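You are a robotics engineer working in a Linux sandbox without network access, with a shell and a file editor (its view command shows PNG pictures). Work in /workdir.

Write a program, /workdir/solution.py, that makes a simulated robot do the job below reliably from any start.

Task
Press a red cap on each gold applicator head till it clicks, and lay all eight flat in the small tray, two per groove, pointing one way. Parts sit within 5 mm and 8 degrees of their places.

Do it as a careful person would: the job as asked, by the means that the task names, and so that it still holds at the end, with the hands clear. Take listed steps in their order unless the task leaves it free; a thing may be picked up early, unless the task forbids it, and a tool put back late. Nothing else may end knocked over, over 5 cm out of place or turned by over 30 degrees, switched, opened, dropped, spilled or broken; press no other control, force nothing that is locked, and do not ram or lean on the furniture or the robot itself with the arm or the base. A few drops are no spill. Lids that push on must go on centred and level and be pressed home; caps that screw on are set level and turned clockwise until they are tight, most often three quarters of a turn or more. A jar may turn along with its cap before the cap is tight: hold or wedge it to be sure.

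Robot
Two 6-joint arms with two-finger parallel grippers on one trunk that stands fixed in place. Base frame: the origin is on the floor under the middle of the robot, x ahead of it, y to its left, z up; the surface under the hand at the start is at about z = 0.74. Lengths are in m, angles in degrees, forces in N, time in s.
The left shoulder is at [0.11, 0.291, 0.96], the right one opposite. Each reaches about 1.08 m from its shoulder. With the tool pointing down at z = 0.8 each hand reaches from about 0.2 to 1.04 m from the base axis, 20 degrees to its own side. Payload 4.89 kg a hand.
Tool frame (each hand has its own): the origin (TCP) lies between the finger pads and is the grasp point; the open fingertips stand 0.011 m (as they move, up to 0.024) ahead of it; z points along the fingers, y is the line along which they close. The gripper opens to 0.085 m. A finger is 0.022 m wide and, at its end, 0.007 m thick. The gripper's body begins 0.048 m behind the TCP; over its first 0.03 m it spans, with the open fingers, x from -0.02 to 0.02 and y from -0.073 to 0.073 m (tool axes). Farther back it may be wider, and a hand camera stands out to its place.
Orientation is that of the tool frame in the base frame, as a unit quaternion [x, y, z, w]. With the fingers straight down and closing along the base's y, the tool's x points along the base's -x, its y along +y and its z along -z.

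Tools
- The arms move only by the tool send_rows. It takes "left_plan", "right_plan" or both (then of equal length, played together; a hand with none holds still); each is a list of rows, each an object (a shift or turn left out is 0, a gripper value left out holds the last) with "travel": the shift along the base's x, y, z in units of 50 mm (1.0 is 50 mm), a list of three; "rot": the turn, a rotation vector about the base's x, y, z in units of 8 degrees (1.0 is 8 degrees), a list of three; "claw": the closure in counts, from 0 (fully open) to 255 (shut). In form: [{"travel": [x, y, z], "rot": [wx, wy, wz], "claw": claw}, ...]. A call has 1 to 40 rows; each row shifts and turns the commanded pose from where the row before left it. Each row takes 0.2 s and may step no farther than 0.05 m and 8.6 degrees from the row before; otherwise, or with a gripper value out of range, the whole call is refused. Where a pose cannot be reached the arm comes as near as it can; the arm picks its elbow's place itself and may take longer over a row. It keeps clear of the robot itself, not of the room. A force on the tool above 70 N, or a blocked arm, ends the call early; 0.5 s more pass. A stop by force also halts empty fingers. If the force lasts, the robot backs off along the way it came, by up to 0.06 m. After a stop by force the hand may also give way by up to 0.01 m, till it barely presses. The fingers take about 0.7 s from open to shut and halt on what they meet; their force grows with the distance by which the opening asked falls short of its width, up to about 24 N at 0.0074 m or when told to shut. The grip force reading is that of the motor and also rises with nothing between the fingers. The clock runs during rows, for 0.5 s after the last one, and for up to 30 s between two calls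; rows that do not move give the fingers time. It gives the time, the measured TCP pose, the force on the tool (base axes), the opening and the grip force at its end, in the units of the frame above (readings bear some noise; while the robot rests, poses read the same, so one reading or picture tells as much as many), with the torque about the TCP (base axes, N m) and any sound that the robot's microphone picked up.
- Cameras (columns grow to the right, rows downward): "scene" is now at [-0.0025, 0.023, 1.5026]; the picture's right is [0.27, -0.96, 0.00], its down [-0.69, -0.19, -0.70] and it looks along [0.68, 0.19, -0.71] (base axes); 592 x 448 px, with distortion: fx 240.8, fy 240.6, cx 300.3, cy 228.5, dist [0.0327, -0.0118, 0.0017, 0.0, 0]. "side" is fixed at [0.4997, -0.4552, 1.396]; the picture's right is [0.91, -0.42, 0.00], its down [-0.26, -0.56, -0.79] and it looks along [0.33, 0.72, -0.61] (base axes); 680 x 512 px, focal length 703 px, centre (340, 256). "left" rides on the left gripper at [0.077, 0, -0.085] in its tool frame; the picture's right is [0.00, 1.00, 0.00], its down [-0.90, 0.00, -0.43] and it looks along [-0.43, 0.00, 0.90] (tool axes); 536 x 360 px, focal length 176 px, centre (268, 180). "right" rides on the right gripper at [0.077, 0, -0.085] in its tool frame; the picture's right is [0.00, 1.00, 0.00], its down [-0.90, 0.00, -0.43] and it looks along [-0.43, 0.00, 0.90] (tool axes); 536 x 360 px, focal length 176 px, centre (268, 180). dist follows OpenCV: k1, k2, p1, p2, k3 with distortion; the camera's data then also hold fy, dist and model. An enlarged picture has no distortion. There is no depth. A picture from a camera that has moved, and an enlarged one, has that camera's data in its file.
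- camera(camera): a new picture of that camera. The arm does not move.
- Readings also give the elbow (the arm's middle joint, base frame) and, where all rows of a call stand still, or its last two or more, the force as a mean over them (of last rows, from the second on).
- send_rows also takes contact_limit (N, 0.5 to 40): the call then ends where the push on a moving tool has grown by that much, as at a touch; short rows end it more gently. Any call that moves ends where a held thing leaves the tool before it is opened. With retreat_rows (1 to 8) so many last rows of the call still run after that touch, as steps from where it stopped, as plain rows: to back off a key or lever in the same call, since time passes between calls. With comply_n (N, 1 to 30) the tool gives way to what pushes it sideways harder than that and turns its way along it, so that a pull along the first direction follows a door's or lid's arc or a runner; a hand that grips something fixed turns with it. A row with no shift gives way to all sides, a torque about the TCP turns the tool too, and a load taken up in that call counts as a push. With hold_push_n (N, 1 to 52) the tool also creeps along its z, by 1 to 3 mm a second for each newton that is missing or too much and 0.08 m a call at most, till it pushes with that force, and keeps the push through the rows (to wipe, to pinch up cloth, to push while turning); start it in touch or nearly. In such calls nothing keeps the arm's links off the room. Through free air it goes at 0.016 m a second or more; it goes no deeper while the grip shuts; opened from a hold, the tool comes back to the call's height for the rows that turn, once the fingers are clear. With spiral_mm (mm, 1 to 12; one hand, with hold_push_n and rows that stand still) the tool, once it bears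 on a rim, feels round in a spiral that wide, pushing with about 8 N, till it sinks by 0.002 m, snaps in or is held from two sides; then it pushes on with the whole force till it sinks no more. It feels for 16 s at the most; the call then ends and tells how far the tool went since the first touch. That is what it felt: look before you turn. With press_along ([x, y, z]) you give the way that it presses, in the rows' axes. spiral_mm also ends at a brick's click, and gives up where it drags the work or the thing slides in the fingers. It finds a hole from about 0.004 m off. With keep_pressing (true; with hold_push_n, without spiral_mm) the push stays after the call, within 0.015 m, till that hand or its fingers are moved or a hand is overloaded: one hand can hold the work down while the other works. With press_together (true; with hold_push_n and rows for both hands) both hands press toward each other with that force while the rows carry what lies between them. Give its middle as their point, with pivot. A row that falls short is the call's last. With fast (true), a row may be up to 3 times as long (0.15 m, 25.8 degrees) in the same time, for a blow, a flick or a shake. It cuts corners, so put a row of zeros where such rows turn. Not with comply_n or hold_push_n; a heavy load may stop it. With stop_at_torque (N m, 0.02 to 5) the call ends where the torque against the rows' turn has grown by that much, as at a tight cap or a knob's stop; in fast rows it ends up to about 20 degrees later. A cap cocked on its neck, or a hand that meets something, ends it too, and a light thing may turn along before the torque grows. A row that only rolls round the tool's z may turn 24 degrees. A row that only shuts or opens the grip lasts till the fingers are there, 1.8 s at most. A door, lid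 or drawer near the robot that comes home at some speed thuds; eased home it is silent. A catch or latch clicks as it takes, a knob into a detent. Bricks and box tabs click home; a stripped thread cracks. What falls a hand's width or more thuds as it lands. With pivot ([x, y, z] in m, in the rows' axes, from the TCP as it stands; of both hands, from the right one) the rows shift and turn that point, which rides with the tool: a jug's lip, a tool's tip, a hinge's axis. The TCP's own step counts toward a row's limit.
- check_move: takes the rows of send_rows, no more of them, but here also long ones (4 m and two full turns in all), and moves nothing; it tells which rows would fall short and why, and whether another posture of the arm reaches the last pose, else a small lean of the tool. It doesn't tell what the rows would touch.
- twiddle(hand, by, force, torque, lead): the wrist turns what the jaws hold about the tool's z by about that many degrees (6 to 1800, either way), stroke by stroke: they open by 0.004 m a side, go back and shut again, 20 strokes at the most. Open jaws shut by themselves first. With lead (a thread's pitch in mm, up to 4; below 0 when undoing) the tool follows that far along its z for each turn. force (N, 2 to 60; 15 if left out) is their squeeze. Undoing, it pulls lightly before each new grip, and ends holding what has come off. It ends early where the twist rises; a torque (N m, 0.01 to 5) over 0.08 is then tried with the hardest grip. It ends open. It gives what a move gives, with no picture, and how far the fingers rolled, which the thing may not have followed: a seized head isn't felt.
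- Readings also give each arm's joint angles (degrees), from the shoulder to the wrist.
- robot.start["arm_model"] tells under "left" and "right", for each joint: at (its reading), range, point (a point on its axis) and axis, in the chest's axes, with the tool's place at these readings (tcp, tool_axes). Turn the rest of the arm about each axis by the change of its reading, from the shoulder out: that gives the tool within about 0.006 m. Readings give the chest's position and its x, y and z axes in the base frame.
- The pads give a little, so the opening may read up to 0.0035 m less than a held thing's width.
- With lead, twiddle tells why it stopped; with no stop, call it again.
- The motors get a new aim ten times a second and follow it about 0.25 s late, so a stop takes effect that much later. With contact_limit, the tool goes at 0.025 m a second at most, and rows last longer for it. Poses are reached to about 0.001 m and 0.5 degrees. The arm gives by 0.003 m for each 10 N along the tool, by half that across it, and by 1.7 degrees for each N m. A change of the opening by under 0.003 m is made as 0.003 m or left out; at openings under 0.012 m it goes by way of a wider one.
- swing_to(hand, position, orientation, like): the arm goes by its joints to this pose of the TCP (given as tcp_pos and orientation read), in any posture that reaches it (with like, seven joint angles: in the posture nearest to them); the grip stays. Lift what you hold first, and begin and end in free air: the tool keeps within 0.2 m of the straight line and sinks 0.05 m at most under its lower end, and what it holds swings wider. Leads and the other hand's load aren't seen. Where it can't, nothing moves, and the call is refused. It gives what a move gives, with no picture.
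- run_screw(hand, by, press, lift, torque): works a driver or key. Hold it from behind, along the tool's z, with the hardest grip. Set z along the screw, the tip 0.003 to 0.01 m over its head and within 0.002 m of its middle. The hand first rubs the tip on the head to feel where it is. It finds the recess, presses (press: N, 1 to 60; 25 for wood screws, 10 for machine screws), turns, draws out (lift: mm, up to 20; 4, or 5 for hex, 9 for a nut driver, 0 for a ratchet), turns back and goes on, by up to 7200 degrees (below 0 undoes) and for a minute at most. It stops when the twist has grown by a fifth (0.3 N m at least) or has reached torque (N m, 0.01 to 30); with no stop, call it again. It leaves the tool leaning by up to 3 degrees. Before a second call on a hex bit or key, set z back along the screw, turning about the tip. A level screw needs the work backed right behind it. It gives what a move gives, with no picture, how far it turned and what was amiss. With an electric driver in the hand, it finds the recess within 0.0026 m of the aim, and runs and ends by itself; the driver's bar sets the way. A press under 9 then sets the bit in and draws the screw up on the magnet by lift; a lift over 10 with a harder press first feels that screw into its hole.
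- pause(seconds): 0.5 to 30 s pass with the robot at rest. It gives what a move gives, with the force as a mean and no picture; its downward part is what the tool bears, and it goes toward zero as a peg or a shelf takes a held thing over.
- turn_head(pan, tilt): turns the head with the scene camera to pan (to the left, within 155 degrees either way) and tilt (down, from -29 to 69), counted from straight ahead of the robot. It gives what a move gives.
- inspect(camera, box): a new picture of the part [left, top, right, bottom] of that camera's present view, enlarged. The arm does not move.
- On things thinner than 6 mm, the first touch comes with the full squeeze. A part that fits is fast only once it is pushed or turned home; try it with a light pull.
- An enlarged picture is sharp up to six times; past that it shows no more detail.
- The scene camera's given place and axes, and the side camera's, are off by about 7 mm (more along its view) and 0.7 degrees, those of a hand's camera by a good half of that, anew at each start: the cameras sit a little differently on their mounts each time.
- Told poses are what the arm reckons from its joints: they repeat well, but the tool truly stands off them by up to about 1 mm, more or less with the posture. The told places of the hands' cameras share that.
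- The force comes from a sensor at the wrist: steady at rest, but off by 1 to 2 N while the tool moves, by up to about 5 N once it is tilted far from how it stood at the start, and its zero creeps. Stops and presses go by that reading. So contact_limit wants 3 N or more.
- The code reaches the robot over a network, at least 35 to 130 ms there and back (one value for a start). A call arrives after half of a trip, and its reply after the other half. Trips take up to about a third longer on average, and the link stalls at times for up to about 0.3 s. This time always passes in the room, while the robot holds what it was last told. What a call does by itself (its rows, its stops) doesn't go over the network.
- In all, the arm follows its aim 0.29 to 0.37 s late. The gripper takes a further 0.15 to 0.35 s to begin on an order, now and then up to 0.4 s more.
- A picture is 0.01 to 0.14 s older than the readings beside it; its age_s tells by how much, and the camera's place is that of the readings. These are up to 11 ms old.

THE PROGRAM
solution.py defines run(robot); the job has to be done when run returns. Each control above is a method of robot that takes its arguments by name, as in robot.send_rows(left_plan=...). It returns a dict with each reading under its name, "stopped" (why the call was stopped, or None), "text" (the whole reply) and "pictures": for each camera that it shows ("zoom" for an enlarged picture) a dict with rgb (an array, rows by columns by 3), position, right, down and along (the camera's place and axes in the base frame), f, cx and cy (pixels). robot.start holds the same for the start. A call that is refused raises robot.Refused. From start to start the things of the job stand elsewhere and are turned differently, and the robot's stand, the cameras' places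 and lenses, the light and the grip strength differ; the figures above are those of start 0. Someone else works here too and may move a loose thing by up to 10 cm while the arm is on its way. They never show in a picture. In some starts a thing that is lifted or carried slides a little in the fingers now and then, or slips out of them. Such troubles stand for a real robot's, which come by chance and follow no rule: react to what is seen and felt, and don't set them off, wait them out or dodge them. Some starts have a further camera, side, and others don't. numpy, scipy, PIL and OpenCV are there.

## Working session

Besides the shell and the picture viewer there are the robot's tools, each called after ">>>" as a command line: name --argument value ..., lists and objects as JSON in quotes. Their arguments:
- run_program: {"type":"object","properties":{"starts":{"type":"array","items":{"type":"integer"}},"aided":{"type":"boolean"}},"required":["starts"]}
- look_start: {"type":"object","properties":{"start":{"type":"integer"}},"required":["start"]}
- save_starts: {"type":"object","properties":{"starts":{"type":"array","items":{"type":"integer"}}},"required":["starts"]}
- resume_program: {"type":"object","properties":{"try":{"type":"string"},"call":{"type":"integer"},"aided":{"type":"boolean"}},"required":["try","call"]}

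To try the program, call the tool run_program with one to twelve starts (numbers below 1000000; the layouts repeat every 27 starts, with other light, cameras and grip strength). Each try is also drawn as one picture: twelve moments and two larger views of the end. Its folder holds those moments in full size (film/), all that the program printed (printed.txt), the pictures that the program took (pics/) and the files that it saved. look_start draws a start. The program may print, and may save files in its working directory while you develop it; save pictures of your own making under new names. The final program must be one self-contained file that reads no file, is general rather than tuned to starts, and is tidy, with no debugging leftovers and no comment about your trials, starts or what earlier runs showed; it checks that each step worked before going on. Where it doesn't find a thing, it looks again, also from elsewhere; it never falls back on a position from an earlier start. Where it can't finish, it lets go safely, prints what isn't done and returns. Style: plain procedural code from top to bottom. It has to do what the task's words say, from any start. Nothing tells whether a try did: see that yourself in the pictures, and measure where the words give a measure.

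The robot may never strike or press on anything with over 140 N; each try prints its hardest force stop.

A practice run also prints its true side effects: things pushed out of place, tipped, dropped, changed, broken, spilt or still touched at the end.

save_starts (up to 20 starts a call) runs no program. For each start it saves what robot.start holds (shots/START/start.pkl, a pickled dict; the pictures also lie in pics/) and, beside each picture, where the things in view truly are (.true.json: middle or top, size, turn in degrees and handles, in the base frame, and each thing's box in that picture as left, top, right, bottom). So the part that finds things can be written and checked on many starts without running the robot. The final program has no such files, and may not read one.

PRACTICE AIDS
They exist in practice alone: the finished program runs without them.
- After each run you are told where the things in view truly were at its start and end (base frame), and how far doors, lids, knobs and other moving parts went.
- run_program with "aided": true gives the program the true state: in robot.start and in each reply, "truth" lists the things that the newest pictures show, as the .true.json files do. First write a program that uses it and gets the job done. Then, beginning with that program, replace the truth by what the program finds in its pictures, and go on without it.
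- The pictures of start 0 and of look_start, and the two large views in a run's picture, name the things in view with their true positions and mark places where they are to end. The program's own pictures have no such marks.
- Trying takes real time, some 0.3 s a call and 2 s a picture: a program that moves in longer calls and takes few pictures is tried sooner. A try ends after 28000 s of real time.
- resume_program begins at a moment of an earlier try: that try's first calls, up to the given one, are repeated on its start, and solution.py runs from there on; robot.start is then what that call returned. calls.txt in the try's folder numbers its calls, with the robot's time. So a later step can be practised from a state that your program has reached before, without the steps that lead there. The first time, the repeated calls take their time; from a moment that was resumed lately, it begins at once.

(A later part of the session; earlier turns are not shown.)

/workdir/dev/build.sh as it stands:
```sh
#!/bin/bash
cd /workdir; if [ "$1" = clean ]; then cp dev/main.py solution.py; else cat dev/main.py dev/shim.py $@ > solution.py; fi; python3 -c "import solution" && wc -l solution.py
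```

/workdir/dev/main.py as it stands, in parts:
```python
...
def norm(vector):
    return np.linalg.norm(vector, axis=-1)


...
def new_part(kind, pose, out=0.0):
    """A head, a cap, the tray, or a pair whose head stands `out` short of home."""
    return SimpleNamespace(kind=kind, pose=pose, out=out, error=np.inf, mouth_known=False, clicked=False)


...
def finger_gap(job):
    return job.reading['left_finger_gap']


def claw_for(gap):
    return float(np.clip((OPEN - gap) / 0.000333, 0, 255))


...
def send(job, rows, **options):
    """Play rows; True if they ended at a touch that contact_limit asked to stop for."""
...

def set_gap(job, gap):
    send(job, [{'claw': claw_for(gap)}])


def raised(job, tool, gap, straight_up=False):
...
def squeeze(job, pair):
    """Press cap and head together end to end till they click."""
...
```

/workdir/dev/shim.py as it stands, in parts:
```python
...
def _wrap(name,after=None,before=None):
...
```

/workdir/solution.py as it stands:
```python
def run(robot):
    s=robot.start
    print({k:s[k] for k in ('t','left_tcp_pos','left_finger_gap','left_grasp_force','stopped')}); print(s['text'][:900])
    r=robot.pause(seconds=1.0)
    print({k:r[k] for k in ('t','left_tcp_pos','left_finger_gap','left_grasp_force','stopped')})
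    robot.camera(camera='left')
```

```bash
cd /workdir; python3 - <<'E'
p='dev/main.py'
s=open(p).read()
old="""def set_gap(job, gap):
    send(job, [{'claw': claw_for(gap)}])
"""
new='''def set_gap(job, gap):
    """Work the fingers alone. A click can read as a lost part, so the opening is what counts here."""
    job.reading = job.robot.send_rows(left_plan=[{'claw': claw_for(gap)}])
'''
assert s.count(old)==1
s=s.replace(old,new)
open(p,'w').write(s)
E
grep -n "set_gap" dev/main.py; cat > dev/stoplog.py <<'E'


_wrap('set_gap',lambda job,r,b,dt,gap:job.reading['stopped'] and print('set_gap stop:',job.reading['t'],finger_gap(job),job.reading['stopped']))
E
grep -n "def _wrap" -A14 dev/shim.py; bash dev/build.sh dev/stoplog.py
```

```text
332:def set_gap(job, gap):
1031:        set_gap(job, grasp.opening)
1042:    set_gap(job, asked)
1045:        set_gap(job, grasp.opening)
1078:    set_gap(job, min(OPEN, finger_gap(job) + margin))
1239:        set_gap(job, 0.0)
1242:        set_gap(job, min(OPEN, max(finger_gap(job), LENGTH['pair']) + 0.012))
11:def _wrap(name,after=None,before=None):
12-    f=globals()[name]
13-    def g(job,*a,**k):
14-        _J[0]=job; t=_time.process_time()
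15-        b=before(job,*a,**k) if before else None
16-        try: r=f(job,*a,**k)
17-        except HITCHES as e:
18-            if not hasattr(e,'seen'): e.seen=1; _log('!! in',name,':',e,'' if isinstance(e,RuntimeError) else _tb.format_exc())
19-            raise
20-        if after: after(job,r,b,_time.process_time()-t,*a,**k)
21-        return r
22-    g.__name__=name
23-    globals()[name]=g
24-def _send(job,r,b,dt,rows,**k):
25-    if job.reading['t']>2600: raise KeyError('too long')
1470 solution.py
```

```bash
cd /workdir; cat > /tmp/probe.py <<'E'


_sg=set_gap
def set_gap(job,gap):
    _sg(job,gap); print('asked',gap,'gap',finger_gap(job),'snap' in job.reading['text'],job.reading['stopped'])
def run(robot):
    job = SimpleNamespace(robot=robot, reading=robot.start, held=None)
    pair = new_part('pair', np.eye(4), 0.009)
    globals()['approach']=lambda *a: True
    globals()['straddle']=lambda *a: None
    squeeze(job, pair); print('clicked',pair.clicked, finger_gap(job))
E
cat dev/main.py /tmp/probe.py > solution.py
```

```text
(no output)
```

>>> resume_program --try "048_start1104" --call 62

```text
start 1104: the program ran to its end; ended at 116 s after 2 calls; force stops 0; side effects: none; picture: runs/050_start1104/film.png
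truly, at the start (base frame, m): small grooved tray middle [0.746, 0.28, 0.747], turned -90.0 degrees; gold applicator head middle [0.897, 0.425, 0.747], turned -83.0 degrees; gold applicator head middle [0.618, 0.467, 0.747], turned 65.0 degrees; gold applicator head middle [0.731, 0.432, 0.747], turned 70.0 degrees; gold applicator head middle [0.65, 0.139, 0.747], turned -43.0 degrees; gold applicator head middle [0.59, 0.339, 0.747], turned 128.0 degrees; gold applicator head middle [0.854, 0.154, 0.747], turned 102.0 degrees; gold applicator head middle [0.832, 0.395, 0.747], turned -128.0 degrees; gold applicator head middle [0.746, 0.043, 0.747], turned -131.0 degrees; red cap middle [0.827, 0.307, 0.752], turned 0.0 degrees; red cap middle [0.827, 0.253, 0.752], turned 0.0 degrees; red cap middle [0.773, 0.308, 0.752], turned 0.0 degrees; red cap middle [0.773, 0.25, 0.752], turned 0.0 degrees; red cap middle [0.719, 0.309, 0.752], turned 0.0 degrees; red cap middle [0.719, 0.252, 0.752], turned 0.0 degrees; red cap middle [0.665, 0.307, 0.752], turned 0.0 degrees
truly, at the end (base frame, m): small grooved tray middle [0.746, 0.28, 0.747], turned -90.0 degrees; gold applicator head middle [0.897, 0.425, 0.747], turned -83.0 degrees; gold applicator head middle [0.618, 0.467, 0.747], turned 65.0 degrees; gold applicator head middle [0.731, 0.432, 0.747], turned 70.0 degrees; gold applicator head middle [0.65, 0.139, 0.747], turned -43.0 degrees; gold applicator head middle [0.59, 0.339, 0.747], turned 128.0 degrees; gold applicator head middle [0.903, 0.263, 0.749], turned -2.0 degrees; gold applicator head middle [0.832, 0.395, 0.747], turned -128.0 degrees; gold applicator head middle [0.746, 0.043, 0.747], turned -131.0 degrees; red cap middle [0.827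, 0.307, 0.753], turned 0.0 degrees; red cap middle [0.903, 0.256, 0.749], turned -2.0 degrees; red cap middle [0.773, 0.308, 0.752], turned 0.0 degrees; red cap middle [0.773, 0.25, 0.752], turned 0.0 degrees; red cap middle [0.719, 0.309, 0.752], turned 0.0 degrees; red cap middle [0.719, 0.252, 0.752], turned 0.0 degrees; red cap middle [0.665, 0.307, 0.752], turned 0.0 degrees
asked 0.0 gap 0.0503 True None
asked 0.062299999999999994 gap 0.0615 False None
clicked True 0.0615
```

```bash
cd /workdir; cat > /tmp/probe.py <<'E'


_sg=set_gap
def set_gap(job,gap):
    _sg(job,gap); print('asked',gap,'gap',finger_gap(job),'snap' in job.reading['text'],job.reading['stopped'])
class _First:
    def __init__(s,r): s.r=r; s.n=0
    def send_rows(s,**k):
        s.n+=1
        return s.r.start if s.n==1 else s.r.send_rows(**k)
def run(robot):
    job = SimpleNamespace(robot=_First(robot), reading=robot.start, held=None)
    pair = new_part('pair', np.eye(4), 0.009)
    globals()['approach']=lambda *a: True
    globals()['straddle']=lambda *a: None
    squeeze(job, pair); print('clicked',pair.clicked, finger_gap(job), job.reading['left_tcp_pos'])
E
cat dev/main.py /tmp/probe.py > solution.py
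```

```text
(no output)
```

>>> resume_program --try "048_start1104" --call 63

```text
start 1104: the program ran to its end; ended at 116 s after 1 calls; force stops 0; side effects: none; picture: runs/051_start1104/film.png
truly, at the start (base frame, m): small grooved tray middle [0.746, 0.28, 0.747], turned -90.0 degrees; gold applicator head middle [0.897, 0.425, 0.747], turned -83.0 degrees; gold applicator head middle [0.618, 0.467, 0.747], turned 65.0 degrees; gold applicator head middle [0.731, 0.432, 0.747], turned 70.0 degrees; gold applicator head middle [0.65, 0.139, 0.747], turned -43.0 degrees; gold applicator head middle [0.59, 0.339, 0.747], turned 128.0 degrees; gold applicator head middle [0.854, 0.154, 0.747], turned 102.0 degrees; gold applicator head middle [0.832, 0.395, 0.747], turned -128.0 degrees; gold applicator head middle [0.746, 0.043, 0.747], turned -131.0 degrees; red cap middle [0.827, 0.307, 0.752], turned 0.0 degrees; red cap middle [0.827, 0.253, 0.752], turned 0.0 degrees; red cap middle [0.773, 0.308, 0.752], turned 0.0 degrees; red cap middle [0.773, 0.25, 0.752], turned 0.0 degrees; red cap middle [0.719, 0.309, 0.752], turned 0.0 degrees; red cap middle [0.719, 0.252, 0.752], turned 0.0 degrees; red cap middle [0.665, 0.307, 0.752], turned 0.0 degrees
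truly, at the end (base frame, m): small grooved tray middle [0.746, 0.28, 0.747], turned -90.0 degrees; gold applicator head middle [0.897, 0.425, 0.747], turned -83.0 degrees; gold applicator head middle [0.618, 0.467, 0.747], turned 65.0 degrees; gold applicator head middle [0.731, 0.432, 0.747], turned 70.0 degrees; gold applicator head middle [0.65, 0.139, 0.747], turned -43.0 degrees; gold applicator head middle [0.59, 0.339, 0.747], turned 128.0 degrees; gold applicator head middle [0.903, 0.263, 0.749], turned -2.0 degrees; gold applicator head middle [0.832, 0.395, 0.747], turned -128.0 degrees; gold applicator head middle [0.746, 0.043, 0.747], turned -131.0 degrees; red cap middle [0.827, 0.307, 0.753], turned 0.0 degrees; red cap middle [0.903, 0.256, 0.749], turned -2.0 degrees; red cap middle [0.773, 0.308, 0.752], turned 0.0 degrees; red cap middle [0.773, 0.25, 0.752], turned 0.0 degrees; red cap middle [0.719, 0.309, 0.752], turned 0.0 degrees; red cap middle [0.719, 0.252, 0.752], turned 0.0 degrees; red cap middle [0.665, 0.307, 0.752], turned 0.0 degrees
asked 0.0 gap 0.0503 True stopped in row 1 (left hand): the held thing left the tool; the commanded pose is now the measured one
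asked 0.062299999999999994 gap 0.0615 False None
clicked True 0.0615 [0.9048, 0.2612, 0.7601]
```

```bash
cd /workdir; cp dev/main.py dev/main_052.py; bash dev/build.sh clean; cmp solution.py dev/main.py && echo same; awk 'length>120' solution.py | wc -l; diff dev/main_035.py solution.py
```

```text
1383 solution.py
same
0
333c333,334
<     send(job, [{'claw': claw_for(gap)}])
---
>     """Work the fingers alone. A click can read as a lost part, so the opening is what counts here."""
>     job.reading = job.robot.send_rows(left_plan=[{'claw': claw_for(gap)}])
1165c1166
<     """Press the shut fingertips lightly on a hemmed-in part and draw it into the open."""
---
>     """Press the shut fingertips lightly on a hemmed-in part, draw it into the open and see that it came."""
1176a1178
>     approach(job, part, 'move')
```

>>> run_program --starts '[1107,1109,1110,1113,1114,1115,1116,1117,1119,1120,1121,1122]'

```text
start 1107: the program ran to its end; ended at 679 s after 345 calls; force stops 0; side effects: none; picture: runs/052_start1107/film.png
truly, at the start (base frame, m): small grooved tray middle [0.672, 0.23, 0.747], turned -89.0 degrees; gold applicator head middle [0.768, 0.378, 0.747], turned 66.0 degrees; gold applicator head middle [0.592, 0.114, 0.747], turned 163.0 degrees; gold applicator head middle [0.599, 0.386, 0.747], turned 157.0 degrees; gold applicator head middle [0.877, 0.15, 0.747], turned 109.0 degrees; gold applicator head middle [0.718, 0.045, 0.747], turned -5.0 degrees; gold applicator head middle [0.78, 0.118, 0.747], turned 180.0 degrees; gold applicator head middle [0.659, 0.082, 0.747], turned -168.0 degrees; gold applicator head middle [0.836, 0.36, 0.747], turned 169.0 degrees; red cap middle [0.752, 0.26, 0.752],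 turned 1.0 degrees; red cap middle [0.753, 0.205, 0.752], turned 1.0 degrees; red cap middle [0.698, 0.259, 0.752], turned 1.0 degrees; red cap middle [0.699, 0.201, 0.752], turned 1.0 degrees; red cap middle [0.644, 0.258, 0.752], turned 1.0 degrees; red cap middle [0.645, 0.202, 0.752], turned 1.0 degrees; red cap middle [0.59, 0.255, 0.752], turned 1.0 degrees
truly, at the end (base frame, m): small grooved tray middle [0.672, 0.233, 0.747], turned -88.0 degrees; gold applicator head middle [0.753, 0.212, 0.752], turned 2.0 degrees; gold applicator head middle [0.591, 0.207, 0.752], turned 2.0 degrees; gold applicator head middle [0.699, 0.209, 0.752], turned 2.0 degrees; gold applicator head middle [0.752, 0.264, 0.752], turned 2.0 degrees; gold applicator head middle [0.644, 0.261, 0.752], turned 2.0 degrees; gold applicator head middle [0.698, 0.262, 0.752], turned 2.0 degrees; gold applicator head middle [0.59, 0.26, 0.752], turned 2.0 degrees; gold applicator head middle [0.645, 0.209, 0.752], turned 2.0 degrees; red cap middle [0.753, 0.205, 0.752], turned 2.0 degrees; red cap middle [0.752, 0.256, 0.752], turned 2.0 degrees; red cap middle [0.7, 0.202, 0.752], turned 2.0 degrees; red cap middle [0.698, 0.255, 0.752], turned 2.0 degrees; red cap middle [0.645, 0.202, 0.752], turned 2.0 degrees; red cap middle [0.644, 0.254, 0.752], turned 2.0 degrees; red cap middle [0.592, 0.2, 0.752], turned 2.0 degrees
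All eight heads are capped and lie in the tray.

start 1109: the program ran to its end; ended at 707 s after 350 calls; force stops 0; side effects: none; picture: runs/052_start1109/film.png
truly, at the start (base frame, m): small grooved tray middle [0.45, 0.165, 0.747], turned -89.0 degrees; gold applicator head middle [0.59, 0.291, 0.747], turned 20.0 degrees; gold applicator head middle [0.611, 0.166, 0.747], turned -61.0 degrees; gold applicator head middle [0.568, 0.368, 0.747], turned 13.0 degrees; gold applicator head middle [0.317, -0.064, 0.747], turned 76.0 degrees; gold applicator head middle [0.321, 0.05, 0.747], turned 110.0 degrees; gold applicator head middle [0.346, 0.326, 0.747], turned -132.0 degrees; gold applicator head middle [0.457, 0.365, 0.747], turned 40.0 degrees; gold applicator head middle [0.572, -0.064, 0.747], turned -101.0 degrees; red cap middle [0.53, 0.195, 0.752], turned 1.0 degrees; red cap middle [0.532, 0.14, 0.752], turned 1.0 degrees; red cap middle [0.476, 0.193, 0.752], turned 1.0 degrees; red cap middle [0.478, 0.136, 0.752], turned 1.0 degrees; red cap middle [0.422, 0.193, 0.752], turned 1.0 degrees; red cap middle [0.424, 0.137, 0.752], turned 1.0 degrees; red cap middle [0.368, 0.19, 0.752], turned 1.0 degrees
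truly, at the end (base frame, m): small grooved tray middle [0.45, 0.17, 0.747], turned -88.0 degrees; gold applicator head middle [0.37, 0.144, 0.752], turned 2.0 degrees; gold applicator head middle [0.368, 0.197, 0.752], turned 2.0 degrees; gold applicator head middle [0.478, 0.147, 0.752], turned 2.0 degrees; gold applicator head middle [0.422, 0.199, 0.752], turned 2.0 degrees; gold applicator head middle [0.476, 0.199, 0.752], turned 2.0 degrees; gold applicator head middle [0.424, 0.145, 0.752], turned 2.0 degrees; gold applicator head middle [0.532, 0.149, 0.752], turned 2.0 degrees; gold applicator head middle [0.53, 0.204, 0.752], turned 2.0 degrees; red cap middle [0.532, 0.142, 0.752], turned 2.0 degrees; red cap middle [0.53, 0.197, 0.752], turned 2.0 degrees; red cap middle [0.478, 0.14, 0.752], turned 2.0 degrees; red cap middle [0.476, 0.192, 0.752], turned 2.0 degrees; red cap middle [0.424, 0.138, 0.752], turned 2.0 degrees; red cap middle [0.422, 0.192, 0.752], turned 2.0 degrees; red cap middle [0.37, 0.137, 0.752], turned 2.0 degrees
All eight heads are capped and lie in the tray.

start 1110: the program ran to its end; ended at 718 s after 345 calls; force stops 0; side effects: none; picture: runs/052_start1110/film.png
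truly, at the start (base frame, m): small grooved tray middle [0.716, 0.162, 0.747], turned -88.0 degrees; gold applicator head middle [0.626, 0.356, 0.747], turned 134.0 degrees; gold applicator head middle [0.571, -0.009, 0.747], turned 8.0 degrees; gold applicator head middle [0.593, 0.284, 0.747], turned 48.0 degrees; gold applicator head middle [0.754, 0.041, 0.747], turned 104.0 degrees; gold applicator head middle [0.727, 0.385, 0.747], turned -104.0 degrees; gold applicator head middle [0.736, -0.094, 0.747], turned 137.0 degrees; gold applicator head middle [0.81, 0.304, 0.747], turned -37.0 degrees; gold applicator head middle [0.842, -0.065, 0.747], turned 15.0 degrees; red cap middle [0.796, 0.193, 0.752], turned 2.0 degrees; red cap middle [0.798, 0.139, 0.752], turned 2.0 degrees; red cap middle [0.742, 0.191, 0.752], turned 2.0 degrees; red cap middle [0.744, 0.133, 0.752], turned 2.0 degrees; red cap middle [0.688, 0.19, 0.752], turned 2.0 degrees; red cap middle [0.69, 0.134, 0.752], turned 2.0 degrees; red cap middle [0.634, 0.186, 0.752], turned 2.0 degrees
truly, at the end (base frame, m): small grooved tray middle [0.716, 0.164, 0.747], turned -88.0 degrees; gold applicator head middle [0.69, 0.14, 0.752], turned 2.0 degrees; gold applicator head middle [0.688, 0.194, 0.752], turned 2.0 degrees; gold applicator head middle [0.634, 0.191, 0.753], turned 2.0 degrees; gold applicator head middle [0.796, 0.196, 0.752], turned 2.0 degrees; gold applicator head middle [0.744, 0.143, 0.752], turned 2.0 degrees; gold applicator head middle [0.742, 0.195, 0.752], turned 2.0 degrees; gold applicator head middle [0.798, 0.143, 0.752], turned 2.0 degrees; gold applicator head middle [0.636, 0.138, 0.752], turned 2.0 degrees; red cap middle [0.798, 0.136, 0.752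], turned 2.0 degrees; red cap middle [0.796, 0.189, 0.752], turned 2.0 degrees; red cap middle [0.744, 0.136, 0.752], turned 2.0 degrees; red cap middle [0.742, 0.188, 0.752], turned 2.0 degrees; red cap middle [0.69, 0.133, 0.752], turned 2.0 degrees; red cap middle [0.688, 0.186, 0.752], turned 2.0 degrees; red cap middle [0.636, 0.13, 0.752], turned 2.0 degrees
All eight heads are capped and lie in the tray.

start 1113: the program ran to its end; ended at 728 s after 344 calls; force stops 0; side effects: none; picture: runs/052_start1113/film.png
truly, at the start (base frame, m): small grooved tray middle [0.846, 0.23, 0.747], turned -90.0 degrees; gold applicator head middle [0.825, 0.426, 0.747], turned -33.0 degrees; gold applicator head middle [0.907, 0.394, 0.747], turned -36.0 degrees; gold applicator head middle [0.781, 0.492, 0.747], turned 66.0 degrees; gold applicator head middle [0.7, 0.083, 0.747], turned 83.0 degrees; gold applicator head middle [0.688, 0.343, 0.747], turned 135.0 degrees; gold applicator head middle [0.787, 0.084, 0.747], turned 143.0 degrees; gold applicator head middle [0.945, 0.049, 0.747], turned -84.0 degrees; gold applicator head middle [0.803, 0.019, 0.747], turned -80.0 degrees; red cap middle [0.927, 0.257, 0.752], turned 0.0 degrees; red cap middle [0.927, 0.203, 0.752], turned 0.0 degrees; red cap middle [0.873, 0.258, 0.752], turned 0.0 degrees; red cap middle [0.873, 0.2, 0.752], turned 0.0 degrees; red cap middle [0.819, 0.259, 0.752], turned 0.0 degrees; red cap middle [0.819, 0.202, 0.752], turned 0.0 degrees; red cap middle [0.765, 0.257, 0.752], turned 0.0 degrees
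truly, at the end (base frame, m): small grooved tray middle [0.846, 0.234, 0.747], turned -90.0 degrees; gold applicator head middle [0.927, 0.264, 0.752], turned 0.0 degrees; gold applicator head middle [0.927, 0.21, 0.752], turned 0.0 degrees; gold applicator head middle [0.873, 0.264, 0.752], turned 0.0 degrees; gold applicator head middle [0.765, 0.264, 0.752], turned 0.0 degrees; gold applicator head middle [0.873, 0.21, 0.752], turned 0.0 degrees; gold applicator head middle [0.819, 0.264, 0.752], turned 0.0 degrees; gold applicator head middle [0.765, 0.211, 0.752], turned 0.0 degrees; gold applicator head middle [0.819, 0.211, 0.752], turned 0.0 degrees; red cap middle [0.927, 0.203, 0.752], turned 0.0 degrees; red cap middle [0.927, 0.257, 0.752], turned 0.0 degrees; red cap middle [0.873, 0.203, 0.752], turned 0.0 degrees; red cap middle [0.873, 0.257, 0.752], turned 0.0 degrees; red cap middle [0.819, 0.204, 0.752], turned 0.0 degrees; red cap middle [0.819, 0.257, 0.752], turned 0.0 degrees; red cap middle [0.765, 0.204, 0.752], turned 0.0 degrees
All eight heads are capped and lie in the tray.

start 1114: the program ran to its end; ended at 783 s after 373 calls; force stops 0; side effects: none; picture: runs/052_start1114/film.png
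truly, at the start (base frame, m): small grooved tray middle [0.802, 0.133, 0.747], turned -102.0 degrees; gold applicator head middle [0.728, 0.319, 0.747], turned -20.0 degrees; gold applicator head middle [0.825, -0.064, 0.747], turned -65.0 degrees; gold applicator head middle [0.659, 0.408, 0.747], turned -163.0 degrees; gold applicator head middle [0.981, 0.223, 0.747], turned 36.0 degrees; gold applicator head middle [0.925, 0.309, 0.747], turned -49.0 degrees; gold applicator head middle [0.971, 0.121, 0.747], turned 162.0 degrees; gold applicator head middle [0.815, 0.279, 0.747], turned 30.0 degrees; gold applicator head middle [0.763, 0.0, 0.747], turned 87.0 degrees; red cap middle [0.887, 0.143, 0.752], turned -12.0 degrees; red cap middle [0.876, 0.09, 0.752], turned -12.0 degrees; red cap middle [0.834, 0.154, 0.752], turned -12.0 degrees; red cap middle [0.822, 0.098, 0.752], turned -12.0 degrees; red cap middle [0.782, 0.167, 0.752], turned -12.0 degrees; red cap middle [0.77, 0.112, 0.752], turned -12.0 degrees; red cap middle [0.728, 0.176, 0.752], turned -12.0 degrees
truly, at the end (base frame, m): small grooved tray middle [0.802, 0.133, 0.747], turned -102.0 degrees; gold applicator head middle [0.877, 0.094, 0.752], turned -12.0 degrees; gold applicator head middle [0.729, 0.178, 0.752], turned -12.0 degrees; gold applicator head middle [0.771, 0.115, 0.752], turned -12.0 degrees; gold applicator head middle [0.824, 0.105, 0.752], turned -12.0 degrees; gold applicator head middle [0.835, 0.157, 0.752], turned -12.0 degrees; gold applicator head middle [0.718, 0.128, 0.752], turned -12.0 degrees; gold applicator head middle [0.887, 0.145, 0.752], turned -12.0 degrees; gold applicator head middle [0.782, 0.168, 0.752], turned -12.0 degrees; red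 cap middle [0.875, 0.087, 0.752], turned -12.0 degrees; red cap middle [0.886, 0.138, 0.752], turned -12.0 degrees; red cap middle [0.822, 0.098, 0.752], turned -12.0 degrees; red cap middle [0.833, 0.15, 0.752], turned -12.0 degrees; red cap middle [0.769, 0.108, 0.752], turned -12.0 degrees; red cap middle [0.78, 0.161, 0.752], turned -12.0 degrees; red cap middle [0.717, 0.121, 0.752], turned -12.0 degrees
Hitch: the part slipped out of the fingers
All eight heads are capped and lie in the tray.

start 1115: the program ran to its end; ended at 678 s after 342 calls; force stops 0; side effects: none; picture: runs/052_start1115/film.png
truly, at the start (base frame, m): small grooved tray middle [0.746, 0.28, 0.747], turned -90.0 degrees; gold applicator head middle [0.801, 0.155, 0.747], turned -121.0 degrees; gold applicator head middle [0.702, 0.447, 0.747], turned -51.0 degrees; gold applicator head middle [0.77, 0.43, 0.747], turned -15.0 degrees; gold applicator head middle [0.736, 0.013, 0.747], turned -44.0 degrees; gold applicator head middle [0.593, 0.308, 0.747], turned 37.0 degrees; gold applicator head middle [0.708, 0.143, 0.747], turned 95.0 degrees; gold applicator head middle [0.925, 0.18, 0.747], turned 107.0 degrees; gold applicator head middle [0.909, 0.309, 0.747], turned -58.0 degrees; red cap middle [0.827, 0.307, 0.752], turned 0.0 degrees; red cap middle [0.827, 0.253, 0.752], turned 0.0 degrees; red cap middle [0.773, 0.308, 0.752], turned 0.0 degrees; red cap middle [0.773, 0.25, 0.752], turned 0.0 degrees; red cap middle [0.719, 0.309, 0.752], turned 0.0 degrees; red cap middle [0.719, 0.252, 0.752], turned 0.0 degrees; red cap middle [0.665, 0.307, 0.752], turned 0.0 degrees
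truly, at the end (base frame, m): small grooved tray middle [0.746, 0.284, 0.747], turned -90.0 degrees; gold applicator head middle [0.773, 0.314, 0.752], turned 0.0 degrees; gold applicator head middle [0.827, 0.26, 0.752], turned 0.0 degrees; gold applicator head middle [0.827, 0.313, 0.752], turned 0.0 degrees; gold applicator head middle [0.665, 0.314, 0.752], turned 0.0 degrees; gold applicator head middle [0.719, 0.26, 0.752], turned 0.0 degrees; gold applicator head middle [0.719, 0.314, 0.752], turned 0.0 degrees; gold applicator head middle [0.665, 0.261, 0.752], turned 0.0 degrees; gold applicator head middle [0.773, 0.262, 0.752], turned 0.0 degrees; red cap middle [0.827, 0.253, 0.752], turned 0.0 degrees; red cap middle [0.827, 0.306, 0.752], turned 0.0 degrees; red cap middle [0.773, 0.254, 0.752], turned 0.0 degrees; red cap middle [0.773, 0.307, 0.752], turned 0.0 degrees; red cap middle [0.719, 0.253, 0.752], turned 0.0 degrees; red cap middle [0.719, 0.307, 0.752], turned 0.0 degrees; red cap middle [0.665, 0.253, 0.752], turned 0.0 degrees
All eight heads are capped and lie in the tray.

start 1116: the program ran to its end; ended at 731 s after 345 calls; force stops 0; side effects: none; picture: runs/052_start1116/film.png
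truly, at the start (base frame, m): small grooved tray middle [0.858, 0.218, 0.747], turned -105.0 degrees; gold applicator head middle [0.886, 0.412, 0.747], turned 161.0 degrees; gold applicator head middle [0.774, 0.065, 0.747], turned 4.0 degrees; gold applicator head middle [0.994, 0.433, 0.747], turned 142.0 degrees; gold applicator head middle [0.852, 0.349, 0.747], turned -89.0 degrees; gold applicator head middle [0.928, 0.517, 0.747], turned 67.0 degrees; gold applicator head middle [0.803, -0.005, 0.747], turned -139.0 degrees; gold applicator head middle [0.728, 0.401, 0.747], turned -5.0 degrees; gold applicator head middle [0.889, 0.015, 0.747], turned 32.0 degrees; red cap middle [0.943, 0.223, 0.752], turned -15.0 degrees; red cap middle [0.929, 0.171, 0.752], turned -15.0 degrees; red cap middle [0.891, 0.238, 0.752], turned -15.0 degrees; red cap middle [0.876, 0.182, 0.752], turned -15.0 degrees; red cap middle [0.839, 0.253, 0.752], turned -15.0 degrees; red cap middle [0.825, 0.199, 0.752], turned -15.0 degrees; red cap middle [0.787, 0.265, 0.752], turned -15.0 degrees
truly, at the end (base frame, m): small grooved tray middle [0.857, 0.217, 0.747], turned -105.0 degrees; gold applicator head middle [0.891, 0.239, 0.752], turned -15.0 degrees; gold applicator head middle [0.826, 0.202, 0.752], turned -15.0 degrees; gold applicator head middle [0.877, 0.187, 0.752], turned -15.0 degrees; gold applicator head middle [0.93, 0.173, 0.752], turned -15.0 degrees; gold applicator head middle [0.839, 0.252, 0.752], turned -15.0 degrees; gold applicator head middle [0.787, 0.266, 0.752], turned -15.0 degrees; gold applicator head middle [0.943, 0.225, 0.752], turned -15.0 degrees; gold applicator head middle [0.773, 0.215, 0.752], turned -15.0 degrees; red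 cap middle [0.928, 0.166, 0.752], turned -15.0 degrees; red cap middle [0.942, 0.218, 0.752], turned -15.0 degrees; red cap middle [0.876, 0.18, 0.752], turned -15.0 degrees; red cap middle [0.889, 0.232, 0.752], turned -15.0 degrees; red cap middle [0.824, 0.195, 0.752], turned -15.0 degrees; red cap middle [0.837, 0.246, 0.752], turned -15.0 degrees; red cap middle [0.771, 0.208, 0.752], turned -15.0 degrees
All eight heads are capped and lie in the tray.

start 1117: the program ran to its end; ended at 711 s after 348 calls; force stops 0; side effects: none; picture: runs/052_start1117/film.png
truly, at the start (base frame, m): small grooved tray middle [0.781, 0.241, 0.747], turned -93.0 degrees; gold applicator head middle [0.828, 0.04, 0.747], turned -139.0 degrees; gold applicator head middle [0.588, 0.288, 0.747], turned 28.0 degrees; gold applicator head middle [0.604, 0.212, 0.747], turned 54.0 degrees; gold applicator head middle [0.683, 0.072, 0.747], turned -71.0 degrees; gold applicator head middle [0.852, 0.387, 0.747], turned 176.0 degrees; gold applicator head middle [0.836, 0.107, 0.747], turned -174.0 degrees; gold applicator head middle [0.614, 0.397, 0.747], turned -4.0 degrees; gold applicator head middle [0.833, -0.029, 0.747], turned -148.0 degrees; red cap middle [0.864, 0.264, 0.752], turned -3.0 degrees; red cap middle [0.861, 0.21, 0.752], turned -3.0 degrees; red cap middle [0.81, 0.267, 0.752], turned -3.0 degrees; red cap middle [0.806, 0.21, 0.752], turned -3.0 degrees; red cap middle [0.756, 0.271, 0.752], turned -3.0 degrees; red cap middle [0.753, 0.215, 0.752], turned -3.0 degrees; red cap middle [0.702, 0.272, 0.752], turned -3.0 degrees
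truly, at the end (base frame, m): small grooved tray middle [0.783, 0.245, 0.747], turned -92.0 degrees; gold applicator head middle [0.811, 0.274, 0.752], turned -2.0 degrees; gold applicator head middle [0.755, 0.223, 0.752], turned -2.0 degrees; gold applicator head middle [0.703, 0.278, 0.752], turned -2.0 degrees; gold applicator head middle [0.865, 0.27, 0.752], turned -2.0 degrees; gold applicator head middle [0.863, 0.217, 0.752], turned -2.0 degrees; gold applicator head middle [0.757, 0.275, 0.752], turned -2.0 degrees; gold applicator head middle [0.809, 0.222, 0.752], turned -2.0 degrees; gold applicator head middle [0.701, 0.224, 0.752], turned -2.0 degrees; red cap middle [0.862, 0.21, 0.752], turned -2.0 degrees; red cap middle [0.865, 0.263, 0.752], turned -2.0 degrees; red cap middle [0.809, 0.215, 0.752], turned -2.0 degrees; red cap middle [0.811, 0.267, 0.752], turned -2.0 degrees; red cap middle [0.755, 0.216, 0.752], turned -2.0 degrees; red cap middle [0.757, 0.268, 0.752], turned -2.0 degrees; red cap middle [0.701, 0.217, 0.752], turned -2.0 degrees
All eight heads are capped and lie in the tray.

start 1119: the program ran to its end; ended at 725 s after 355 calls; force stops 0; side effects: none; picture: runs/052_start1119/film.png
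truly, at the start (base frame, m): small grooved tray middle [0.725, 0.172, 0.747], turned -92.0 degrees; gold applicator head middle [0.719, 0.481, 0.747], turned -104.0 degrees; gold applicator head middle [0.713, 0.329, 0.747], turned 161.0 degrees; gold applicator head middle [0.676, 0.401, 0.747], turned -2.0 degrees; gold applicator head middle [0.633, 0.326, 0.747], turned -10.0 degrees; gold applicator head middle [0.845, 0.013, 0.747], turned -89.0 degrees; gold applicator head middle [0.689, 0.018, 0.747], turned -144.0 degrees; gold applicator head middle [0.753, 0.033, 0.747], turned -178.0 degrees; gold applicator head middle [0.896, 0.242, 0.747], turned -120.0 degrees; red cap middle [0.807, 0.197, 0.752], turned -2.0 degrees; red cap middle [0.805, 0.143, 0.752], turned -2.0 degrees; red cap middle [0.753, 0.199, 0.752], turned -2.0 degrees; red cap middle [0.751, 0.141, 0.752], turned -2.0 degrees; red cap middle [0.699, 0.201, 0.752], turned -2.0 degrees; red cap middle [0.697, 0.145, 0.752], turned -2.0 degrees; red cap middle [0.645, 0.201, 0.752], turned -2.0 degrees
truly, at the end (base frame, m): small grooved tray middle [0.724, 0.17, 0.747], turned -92.0 degrees; gold applicator head middle [0.696, 0.146, 0.752], turned -2.0 degrees; gold applicator head middle [0.806, 0.198, 0.752], turned -2.0 degrees; gold applicator head middle [0.75, 0.146, 0.752], turned -2.0 degrees; gold applicator head middle [0.752, 0.198, 0.752], turned -2.0 degrees; gold applicator head middle [0.642, 0.148, 0.752], turned -2.0 degrees; gold applicator head middle [0.698, 0.2, 0.752], turned -2.0 degrees; gold applicator head middle [0.644, 0.201, 0.752], turned -2.0 degrees; gold applicator head middle [0.804, 0.143, 0.752], turned -2.0 degrees; red cap middle [0.804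, 0.136, 0.752], turned -2.0 degrees; red cap middle [0.805, 0.19, 0.752], turned -2.0 degrees; red cap middle [0.75, 0.139, 0.752], turned -2.0 degrees; red cap middle [0.751, 0.19, 0.752], turned -2.0 degrees; red cap middle [0.696, 0.139, 0.752], turned -2.0 degrees; red cap middle [0.698, 0.193, 0.752], turned -2.0 degrees; red cap middle [0.642, 0.141, 0.752], turned -2.0 degrees
All eight heads are capped and lie in the tray.

start 1120: the program ran to its end; ended at 704 s after 342 calls; force stops 0; side effects: none; picture: runs/052_start1120/film.png
truly, at the start (base frame, m): small grooved tray middle [0.796, 0.28, 0.747], turned -90.0 degrees; gold applicator head middle [0.632, 0.28, 0.747], turned -141.0 degrees; gold applicator head middle [0.739, 0.486, 0.747], turned 111.0 degrees; gold applicator head middle [0.642, 0.507, 0.747], turned -79.0 degrees; gold applicator head middle [0.742, 0.403, 0.747], turned 168.0 degrees; gold applicator head middle [0.65, 0.437, 0.747], turned 132.0 degrees; gold applicator head middle [0.816, 0.137, 0.747], turned -117.0 degrees; gold applicator head middle [0.934, 0.17, 0.747], turned -139.0 degrees; gold applicator head middle [0.959, 0.243, 0.747], turned 160.0 degrees; red cap middle [0.877, 0.307, 0.752], turned 0.0 degrees; red cap middle [0.877, 0.253, 0.752], turned 0.0 degrees; red cap middle [0.823, 0.308, 0.752], turned 0.0 degrees; red cap middle [0.823, 0.25, 0.752], turned 0.0 degrees; red cap middle [0.769, 0.309, 0.752], turned 0.0 degrees; red cap middle [0.769, 0.252, 0.752], turned 0.0 degrees; red cap middle [0.715, 0.307, 0.752], turned 0.0 degrees
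truly, at the end (base frame, m): small grooved tray middle [0.796, 0.278, 0.747], turned -90.0 degrees; gold applicator head middle [0.716, 0.307, 0.753], turned 0.0 degrees; gold applicator head middle [0.877, 0.255, 0.752], turned 0.0 degrees; gold applicator head middle [0.769, 0.255, 0.752], turned 0.0 degrees; gold applicator head middle [0.877, 0.308, 0.752], turned 0.0 degrees; gold applicator head middle [0.823, 0.254, 0.752], turned 0.0 degrees; gold applicator head middle [0.823, 0.308, 0.752], turned 0.0 degrees; gold applicator head middle [0.769, 0.307, 0.752], turned 0.0 degrees; gold applicator head middle [0.715, 0.255, 0.752], turned 0.0 degrees; red cap middle [0.877, 0.248, 0.752], turned 0.0 degrees; red cap middle [0.877, 0.301, 0.752], turned 0.0 degrees; red cap middle [0.823, 0.247, 0.752], turned 0.0 degrees; red cap middle [0.823, 0.3, 0.752], turned 0.0 degrees; red cap middle [0.769, 0.248, 0.752], turned 0.0 degrees; red cap middle [0.769, 0.3, 0.752], turned 0.0 degrees; red cap middle [0.715, 0.248, 0.752], turned 0.0 degrees
All eight heads are capped and lie in the tray.

start 1121: the program ran to its end; ended at 737 s after 354 calls; force stops 0; side effects: none; picture: runs/052_start1121/film.png
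truly, at the start (base frame, m): small grooved tray middle [0.605, 0.266, 0.747], turned -84.0 degrees; gold applicator head middle [0.703, 0.502, 0.747], turned 115.0 degrees; gold applicator head middle [0.607, 0.087, 0.747], turned 151.0 degrees; gold applicator head middle [0.773, 0.341, 0.747], turned -61.0 degrees; gold applicator head middle [0.512, 0.129, 0.747], turned 128.0 degrees; gold applicator head middle [0.686, 0.407, 0.747], turned 44.0 degrees; gold applicator head middle [0.582, 0.433, 0.747], turned 13.0 degrees; gold applicator head middle [0.831, 0.253, 0.747], turned -151.0 degrees; gold applicator head middle [0.77, 0.105, 0.747], turned -155.0 degrees; red cap middle [0.683, 0.302, 0.752], turned 6.0 degrees; red cap middle [0.689, 0.248, 0.752], turned 6.0 degrees; red cap middle [0.629, 0.296, 0.752], turned 6.0 degrees; red cap middle [0.635, 0.239, 0.752], turned 6.0 degrees; red cap middle [0.575, 0.291, 0.752], turned 6.0 degrees; red cap middle [0.581, 0.236, 0.752], turned 6.0 degrees; red cap middle [0.522, 0.284, 0.752], turned 6.0 degrees
truly, at the end (base frame, m): small grooved tray middle [0.605, 0.265, 0.747], turned -84.0 degrees; gold applicator head middle [0.688, 0.251, 0.752], turned 6.0 degrees; gold applicator head middle [0.575, 0.292, 0.752], turned 6.0 degrees; gold applicator head middle [0.527, 0.232, 0.752], turned 6.0 degrees; gold applicator head middle [0.521, 0.285, 0.752], turned 6.0 degrees; gold applicator head middle [0.581, 0.239, 0.752], turned 6.0 degrees; gold applicator head middle [0.634, 0.245, 0.752], turned 6.0 degrees; gold applicator head middle [0.628, 0.298, 0.752], turned 6.0 degrees; gold applicator head middle [0.682, 0.304, 0.752], turned 6.0 degrees; red cap middle [0.689, 0.244, 0.752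], turned 6.0 degrees; red cap middle [0.683, 0.297, 0.752], turned 6.0 degrees; red cap middle [0.635, 0.238, 0.752], turned 6.0 degrees; red cap middle [0.629, 0.291, 0.752], turned 6.0 degrees; red cap middle [0.581, 0.232, 0.752], turned 6.0 degrees; red cap middle [0.575, 0.285, 0.752], turned 6.0 degrees; red cap middle [0.528, 0.225, 0.752], turned 6.0 degrees
All eight heads are capped and lie in the tray.

start 1122: the program ran to its end; ended at 698 s after 343 calls; force stops 0; side effects: none; picture: runs/052_start1122/film.png
truly, at the start (base frame, m): small grooved tray middle [0.709, 0.186, 0.747], turned -87.0 degrees; gold applicator head middle [0.619, 0.337, 0.747], turned 104.0 degrees; gold applicator head middle [0.808, 0.024, 0.747], turned 61.0 degrees; gold applicator head middle [0.637, 0.457, 0.747], turned 174.0 degrees; gold applicator head middle [0.544, 0.074, 0.747], turned -162.0 degrees; gold applicator head middle [0.837, 0.362, 0.747], turned -52.0 degrees; gold applicator head middle [0.87, 0.177, 0.747], turned 75.0 degrees; gold applicator head middle [0.548, 0.289, 0.747], turned -75.0 degrees; gold applicator head middle [0.552, 0.162, 0.747], turned -21.0 degrees; red cap middle [0.788, 0.218, 0.752], turned 3.0 degrees; red cap middle [0.792, 0.164, 0.752], turned 3.0 degrees; red cap middle [0.735, 0.215, 0.752], turned 3.0 degrees; red cap middle [0.738, 0.158, 0.752], turned 3.0 degrees; red cap middle [0.681, 0.213, 0.752], turned 3.0 degrees; red cap middle [0.684, 0.157, 0.752], turned 3.0 degrees; red cap middle [0.627, 0.208, 0.752], turned 3.0 degrees
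truly, at the end (base frame, m): small grooved tray middle [0.709, 0.188, 0.747], turned -87.0 degrees; gold applicator head middle [0.737, 0.166, 0.752], turned 3.0 degrees; gold applicator head middle [0.734, 0.219, 0.752], turned 3.0 degrees; gold applicator head middle [0.629, 0.16, 0.752], turned 3.0 degrees; gold applicator head middle [0.68, 0.215, 0.752], turned 3.0 degrees; gold applicator head middle [0.788, 0.222, 0.752], turned 3.0 degrees; gold applicator head middle [0.791, 0.17, 0.752], turned 3.0 degrees; gold applicator head middle [0.683, 0.164, 0.752], turned 3.0 degrees; gold applicator head middle [0.626, 0.213, 0.752], turned 3.0 degrees; red cap middle [0.791, 0.163, 0.752], turned 3.0 degrees; red cap middle [0.789, 0.215, 0.752], turned 3.0 degrees; red cap middle [0.738, 0.159, 0.752], turned 3.0 degrees; red cap middle [0.735, 0.212, 0.752], turned 3.0 degrees; red cap middle [0.684, 0.157, 0.752], turned 3.0 degrees; red cap middle [0.681, 0.208, 0.752], turned 3.0 degrees; red cap middle [0.63, 0.153, 0.752], turned 3.0 degrees
All eight heads are capped and lie in the tray.
```

```bash
cd /workdir; python3 - <<'E'
import glob
from PIL import Image, ImageDraw
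L=[l.split() for l in open('/workdir/runs/052_start1114/calls.txt')]
k=0; s=''
for l in L:
    if l[3]=='inspect':
        k+=1; s+=' [p%d@%d]'%(k,float(l[1]))
    else: s+='.'
print(s)
m=Image.new('RGB',(4*420,3*282))
for i,d in enumerate(sorted(glob.glob('runs/052_start*'))):
    f=sorted(glob.glob(d+'/pics/*_zoom.png'))
    im=Image.open(f[-3]).convert('RGB').resize((420,282)); ImageDraw.Draw(im).text((5,5),d[-4:],fill=(255,255,0))
    m.paste(im,((i%4)*420,(i//4)*282))
m.save('b.png')
E
```

```text
.. [p1@5].... [p2@17]. [p3@19]. [p4@22]. [p5@25]. [p6@28]. [p7@33]. [p8@36]. [p9@38]. [p10@41] [p11@41] [p12@46] [p13@46] [p14@46] [p15@47] [p16@47]. [p17@50] [p18@51]. [p19@54]. [p20@58]....... [p21@77]. [p22@83]... [p23@91] [p24@91]..... [p25@105]..... [p26@120]....... [p27@137]... [p28@146] [p29@146]... [p30@153]. [p31@155]. [p32@161]... [p33@169] [p34@169]..... [p35@183]..... [p36@200]... [p37@208] [p38@208]... [p39@215]. [p40@218]........ [p41@238]. [p42@243]... [p43@252] [p44@252]..... [p45@266].... [p46@280]....... [p47@298]... [p48@306] [p49@306]... [p50@313]. [p51@315]. [p52@322]... [p53@330] [p54@331]..... [p55@345]..... [p56@362]... [p57@371] [p58@371]... [p59@378]. [p60@382]. [p61@386]........ [p62@408]. [p63@417].... [p64@433] [p65@433]..... [p66@448].... [p67@462]....... [p68@479]... [p69@487] [p70@487]... [p71@494]. [p72@497]. [p73@499]... [p74@510] [p75@510]..... [p76@524]..... [p77@541]... [p78@549] [p79@550]... [p80@556]. [p81@560]........ [p82@581]. [p83@584]... [p84@593] [p85@593]..... [p86@607].... [p87@622]....... [p88@639]... [p89@649] [p90@649]... [p91@656]. [p92@658]. [p93@661]..... [p94@674] [p95@675] [p96@676]. [p97@679]. [p98@682]. [p99@686]. [p100@689]...... [p101@709]... [p102@721] [p103@721]..... [p104@735]..... [p105@752]... [p106@761] [p107@761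]... [p108@768]. [p109@774] [p110@774]. [p111@778]. [p112@781].
```

View /workdir/b.png

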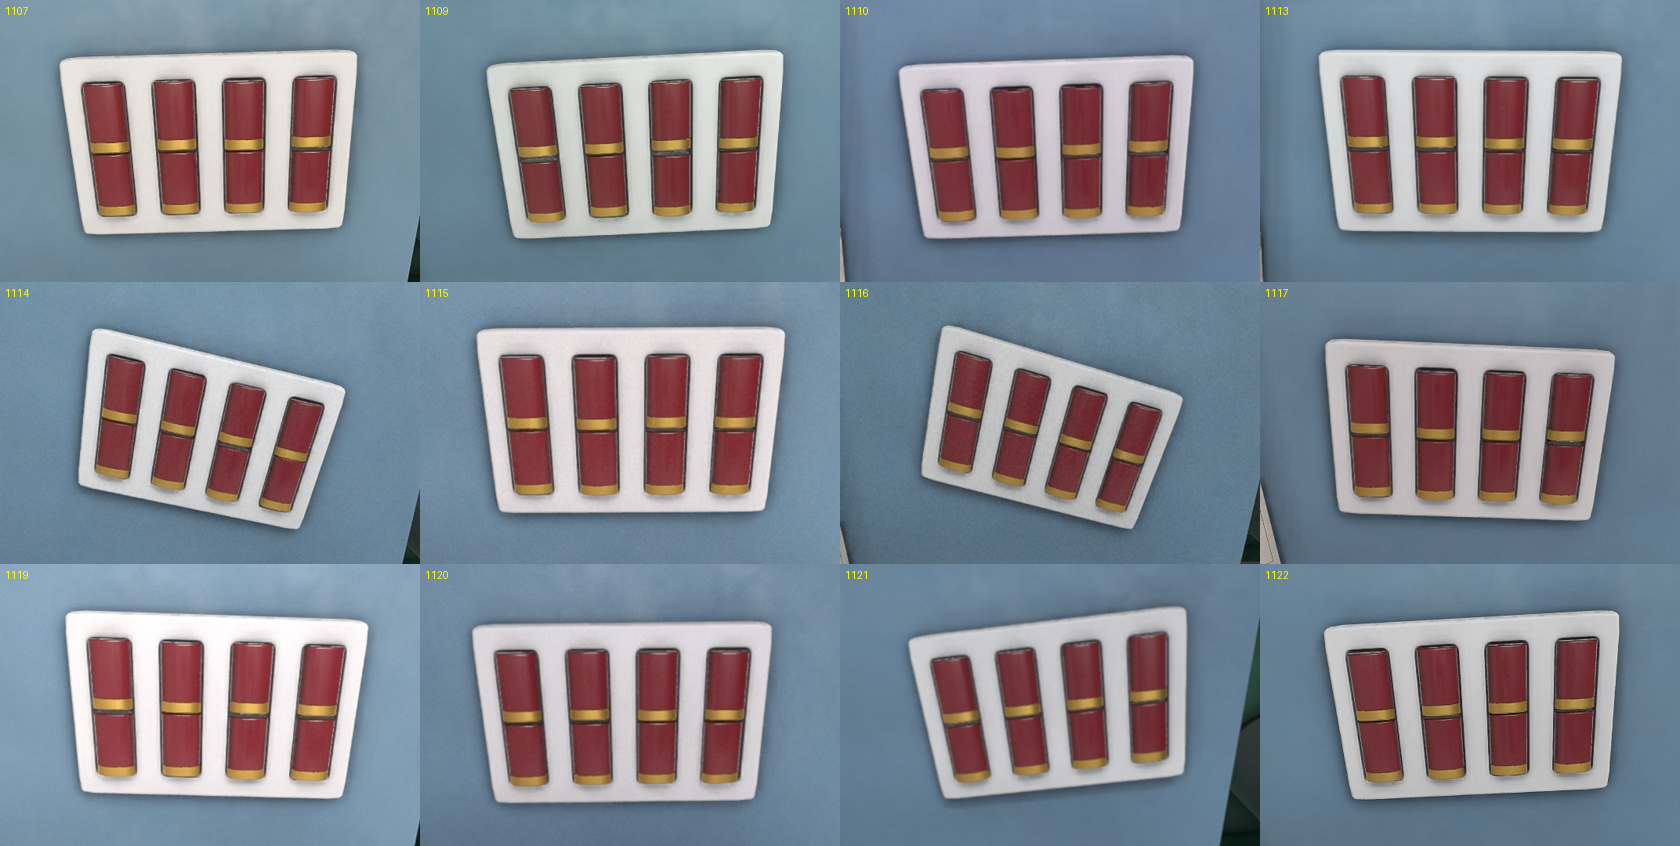

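```bash
cd /workdir; python3 - <<'E'
import glob
import numpy as np
from PIL import Image, ImageDraw
f=sorted(glob.glob('runs/052_start1114/pics/*_zoom.png'))
sel=[92,93,94,96,99,100]
W,H=450,302
m=Image.new('RGB',(3*W,2*H))
for i,k in enumerate(sel):
    im=Image.open(f[k-1]).convert('RGB').resize((W,H)); ImageDraw.Draw(im).text((5,5),'p%d'%k,fill=(255,255,0))
    m.paste(im,((i%3)*W,(i//3)*H))
m.save('a.png')
E
awk '$2>=655 && $2<=712' runs/052_start1114/calls.txt | tr '\n' ';'
python3 - <<'E'
import numpy as np
D={1107:((.672,.233,-88),[(.753,.212),(.591,.207),(.699,.209),(.752,.264),(.644,.261),(.698,.262),(.59,.26),(.645,.209)]),
1109:((.45,.17,-88),[(.37,.144),(.368,.197),(.478,.147),(.422,.199),(.476,.199),(.424,.145),(.532,.149),(.53,.204)]),
1110:((.716,.164,-88),[(.69,.14),(.688,.194),(.634,.191),(.796,.196),(.744,.143),(.742,.195),(.798,.143),(.636,.138)]),
1113:((.846,.234,-90),[(.927,.264),(.927,.21),(.873,.264),(.765,.264),(.873,.21),(.819,.264),(.765,.211),(.819,.211)]),
1114:((.802,.133,-102),[(.877,.094),(.729,.178),(.771,.115),(.824,.105),(.835,.157),(.718,.128),(.887,.145),(.782,.168)]),
1115:((.746,.284,-90),[(.773,.314),(.827,.26),(.827,.313),(.665,.314),(.719,.26),(.719,.314),(.665,.261),(.773,.262)]),
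1116:((.857,.217,-105),[(.891,.239),(.826,.202),(.877,.187),(.93,.173),(.839,.252),(.787,.266),(.943,.225),(.773,.215)]),
1117:((.783,.245,-92),[(.811,.274),(.755,.223),(.703,.278),(.865,.27),(.863,.217),(.757,.275),(.809,.222),(.701,.224)]),
1119:((.724,.17,-92),[(.696,.146),(.806,.198),(.75,.146),(.752,.198),(.642,.148),(.698,.2),(.644,.201),(.804,.143)]),
1120:((.796,.278,-90),[(.716,.307),(.877,.255),(.769,.255),(.877,.308),(.823,.254),(.823,.308),(.769,.307),(.715,.255)]),
1121:((.605,.265,-84),[(.688,.251),(.575,.292),(.527,.232),(.521,.285),(.581,.239),(.634,.245),(.628,.298),(.682,.304)]),
1122:((.709,.188,-87),[(.737,.166),(.734,.219),(.629,.16),(.68,.215),(.788,.222),(.791,.17),(.683,.164),(.626,.213)])}
P=np.array([(x,y) for x in(-.081,-.027,.027,.081) for y in(-.027,.027)])
print()
for s,((x,y,a),H) in D.items():
    a=np.radians(a+90); R=np.array([[np.cos(a),-np.sin(a)],[np.sin(a),np.cos(a)]])
    L=(np.array(H)-(x,y))@R-(0,.003)
    d=np.linalg.norm(L[:,None]-P,axis=2)
    print(s,'distinct places',len(set(d.argmin(1))),'worst mm %.1f'%(d.min(1).max()*1000))
E
```

```text
311 656.2 s send_rows;312 656.4 s inspect;313 658.4 s send_rows;314 658.5 s inspect;315 661.6 s send_rows;316 661.7 s inspect;317 664.7 s send_rows;318 668.3 s send_rows;319 670.5 s send_rows;320 671.9 s send_rows;321 674.7 s send_rows;322 674.8 s inspect;323 675.0 s inspect;324 676.4 s inspect;325 679.0 s send_rows;326 679.2 s inspect;327 682.5 s send_rows;328 682.6 s inspect;329 686.2 s send_rows;330 686.4 s inspect;331 689.1 s send_rows;332 689.3 s inspect;333 693.2 s send_rows;334 694.8 s send_rows;335 698.0 s send_rows;336 702.0 s send_rows;337 703.4 s send_rows;338 709.8 s send_rows;339 709.9 s inspect;
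1107 distinct places 8 worst mm 1.9
1109 distinct places 8 worst mm 1.9
1110 distinct places 8 worst mm 2.1
1113 distinct places 8 worst mm 1.0
1114 distinct places 8 worst mm 1.6
1115 distinct places 8 worst mm 2.0
1116 distinct places 8 worst mm 1.8
1117 distinct places 8 worst mm 2.2
1119 distinct places 8 worst mm 1.8
1120 distinct places 8 worst mm 1.4
1121 distinct places 8 worst mm 1.4
1122 distinct places 8 worst mm 1.7
```

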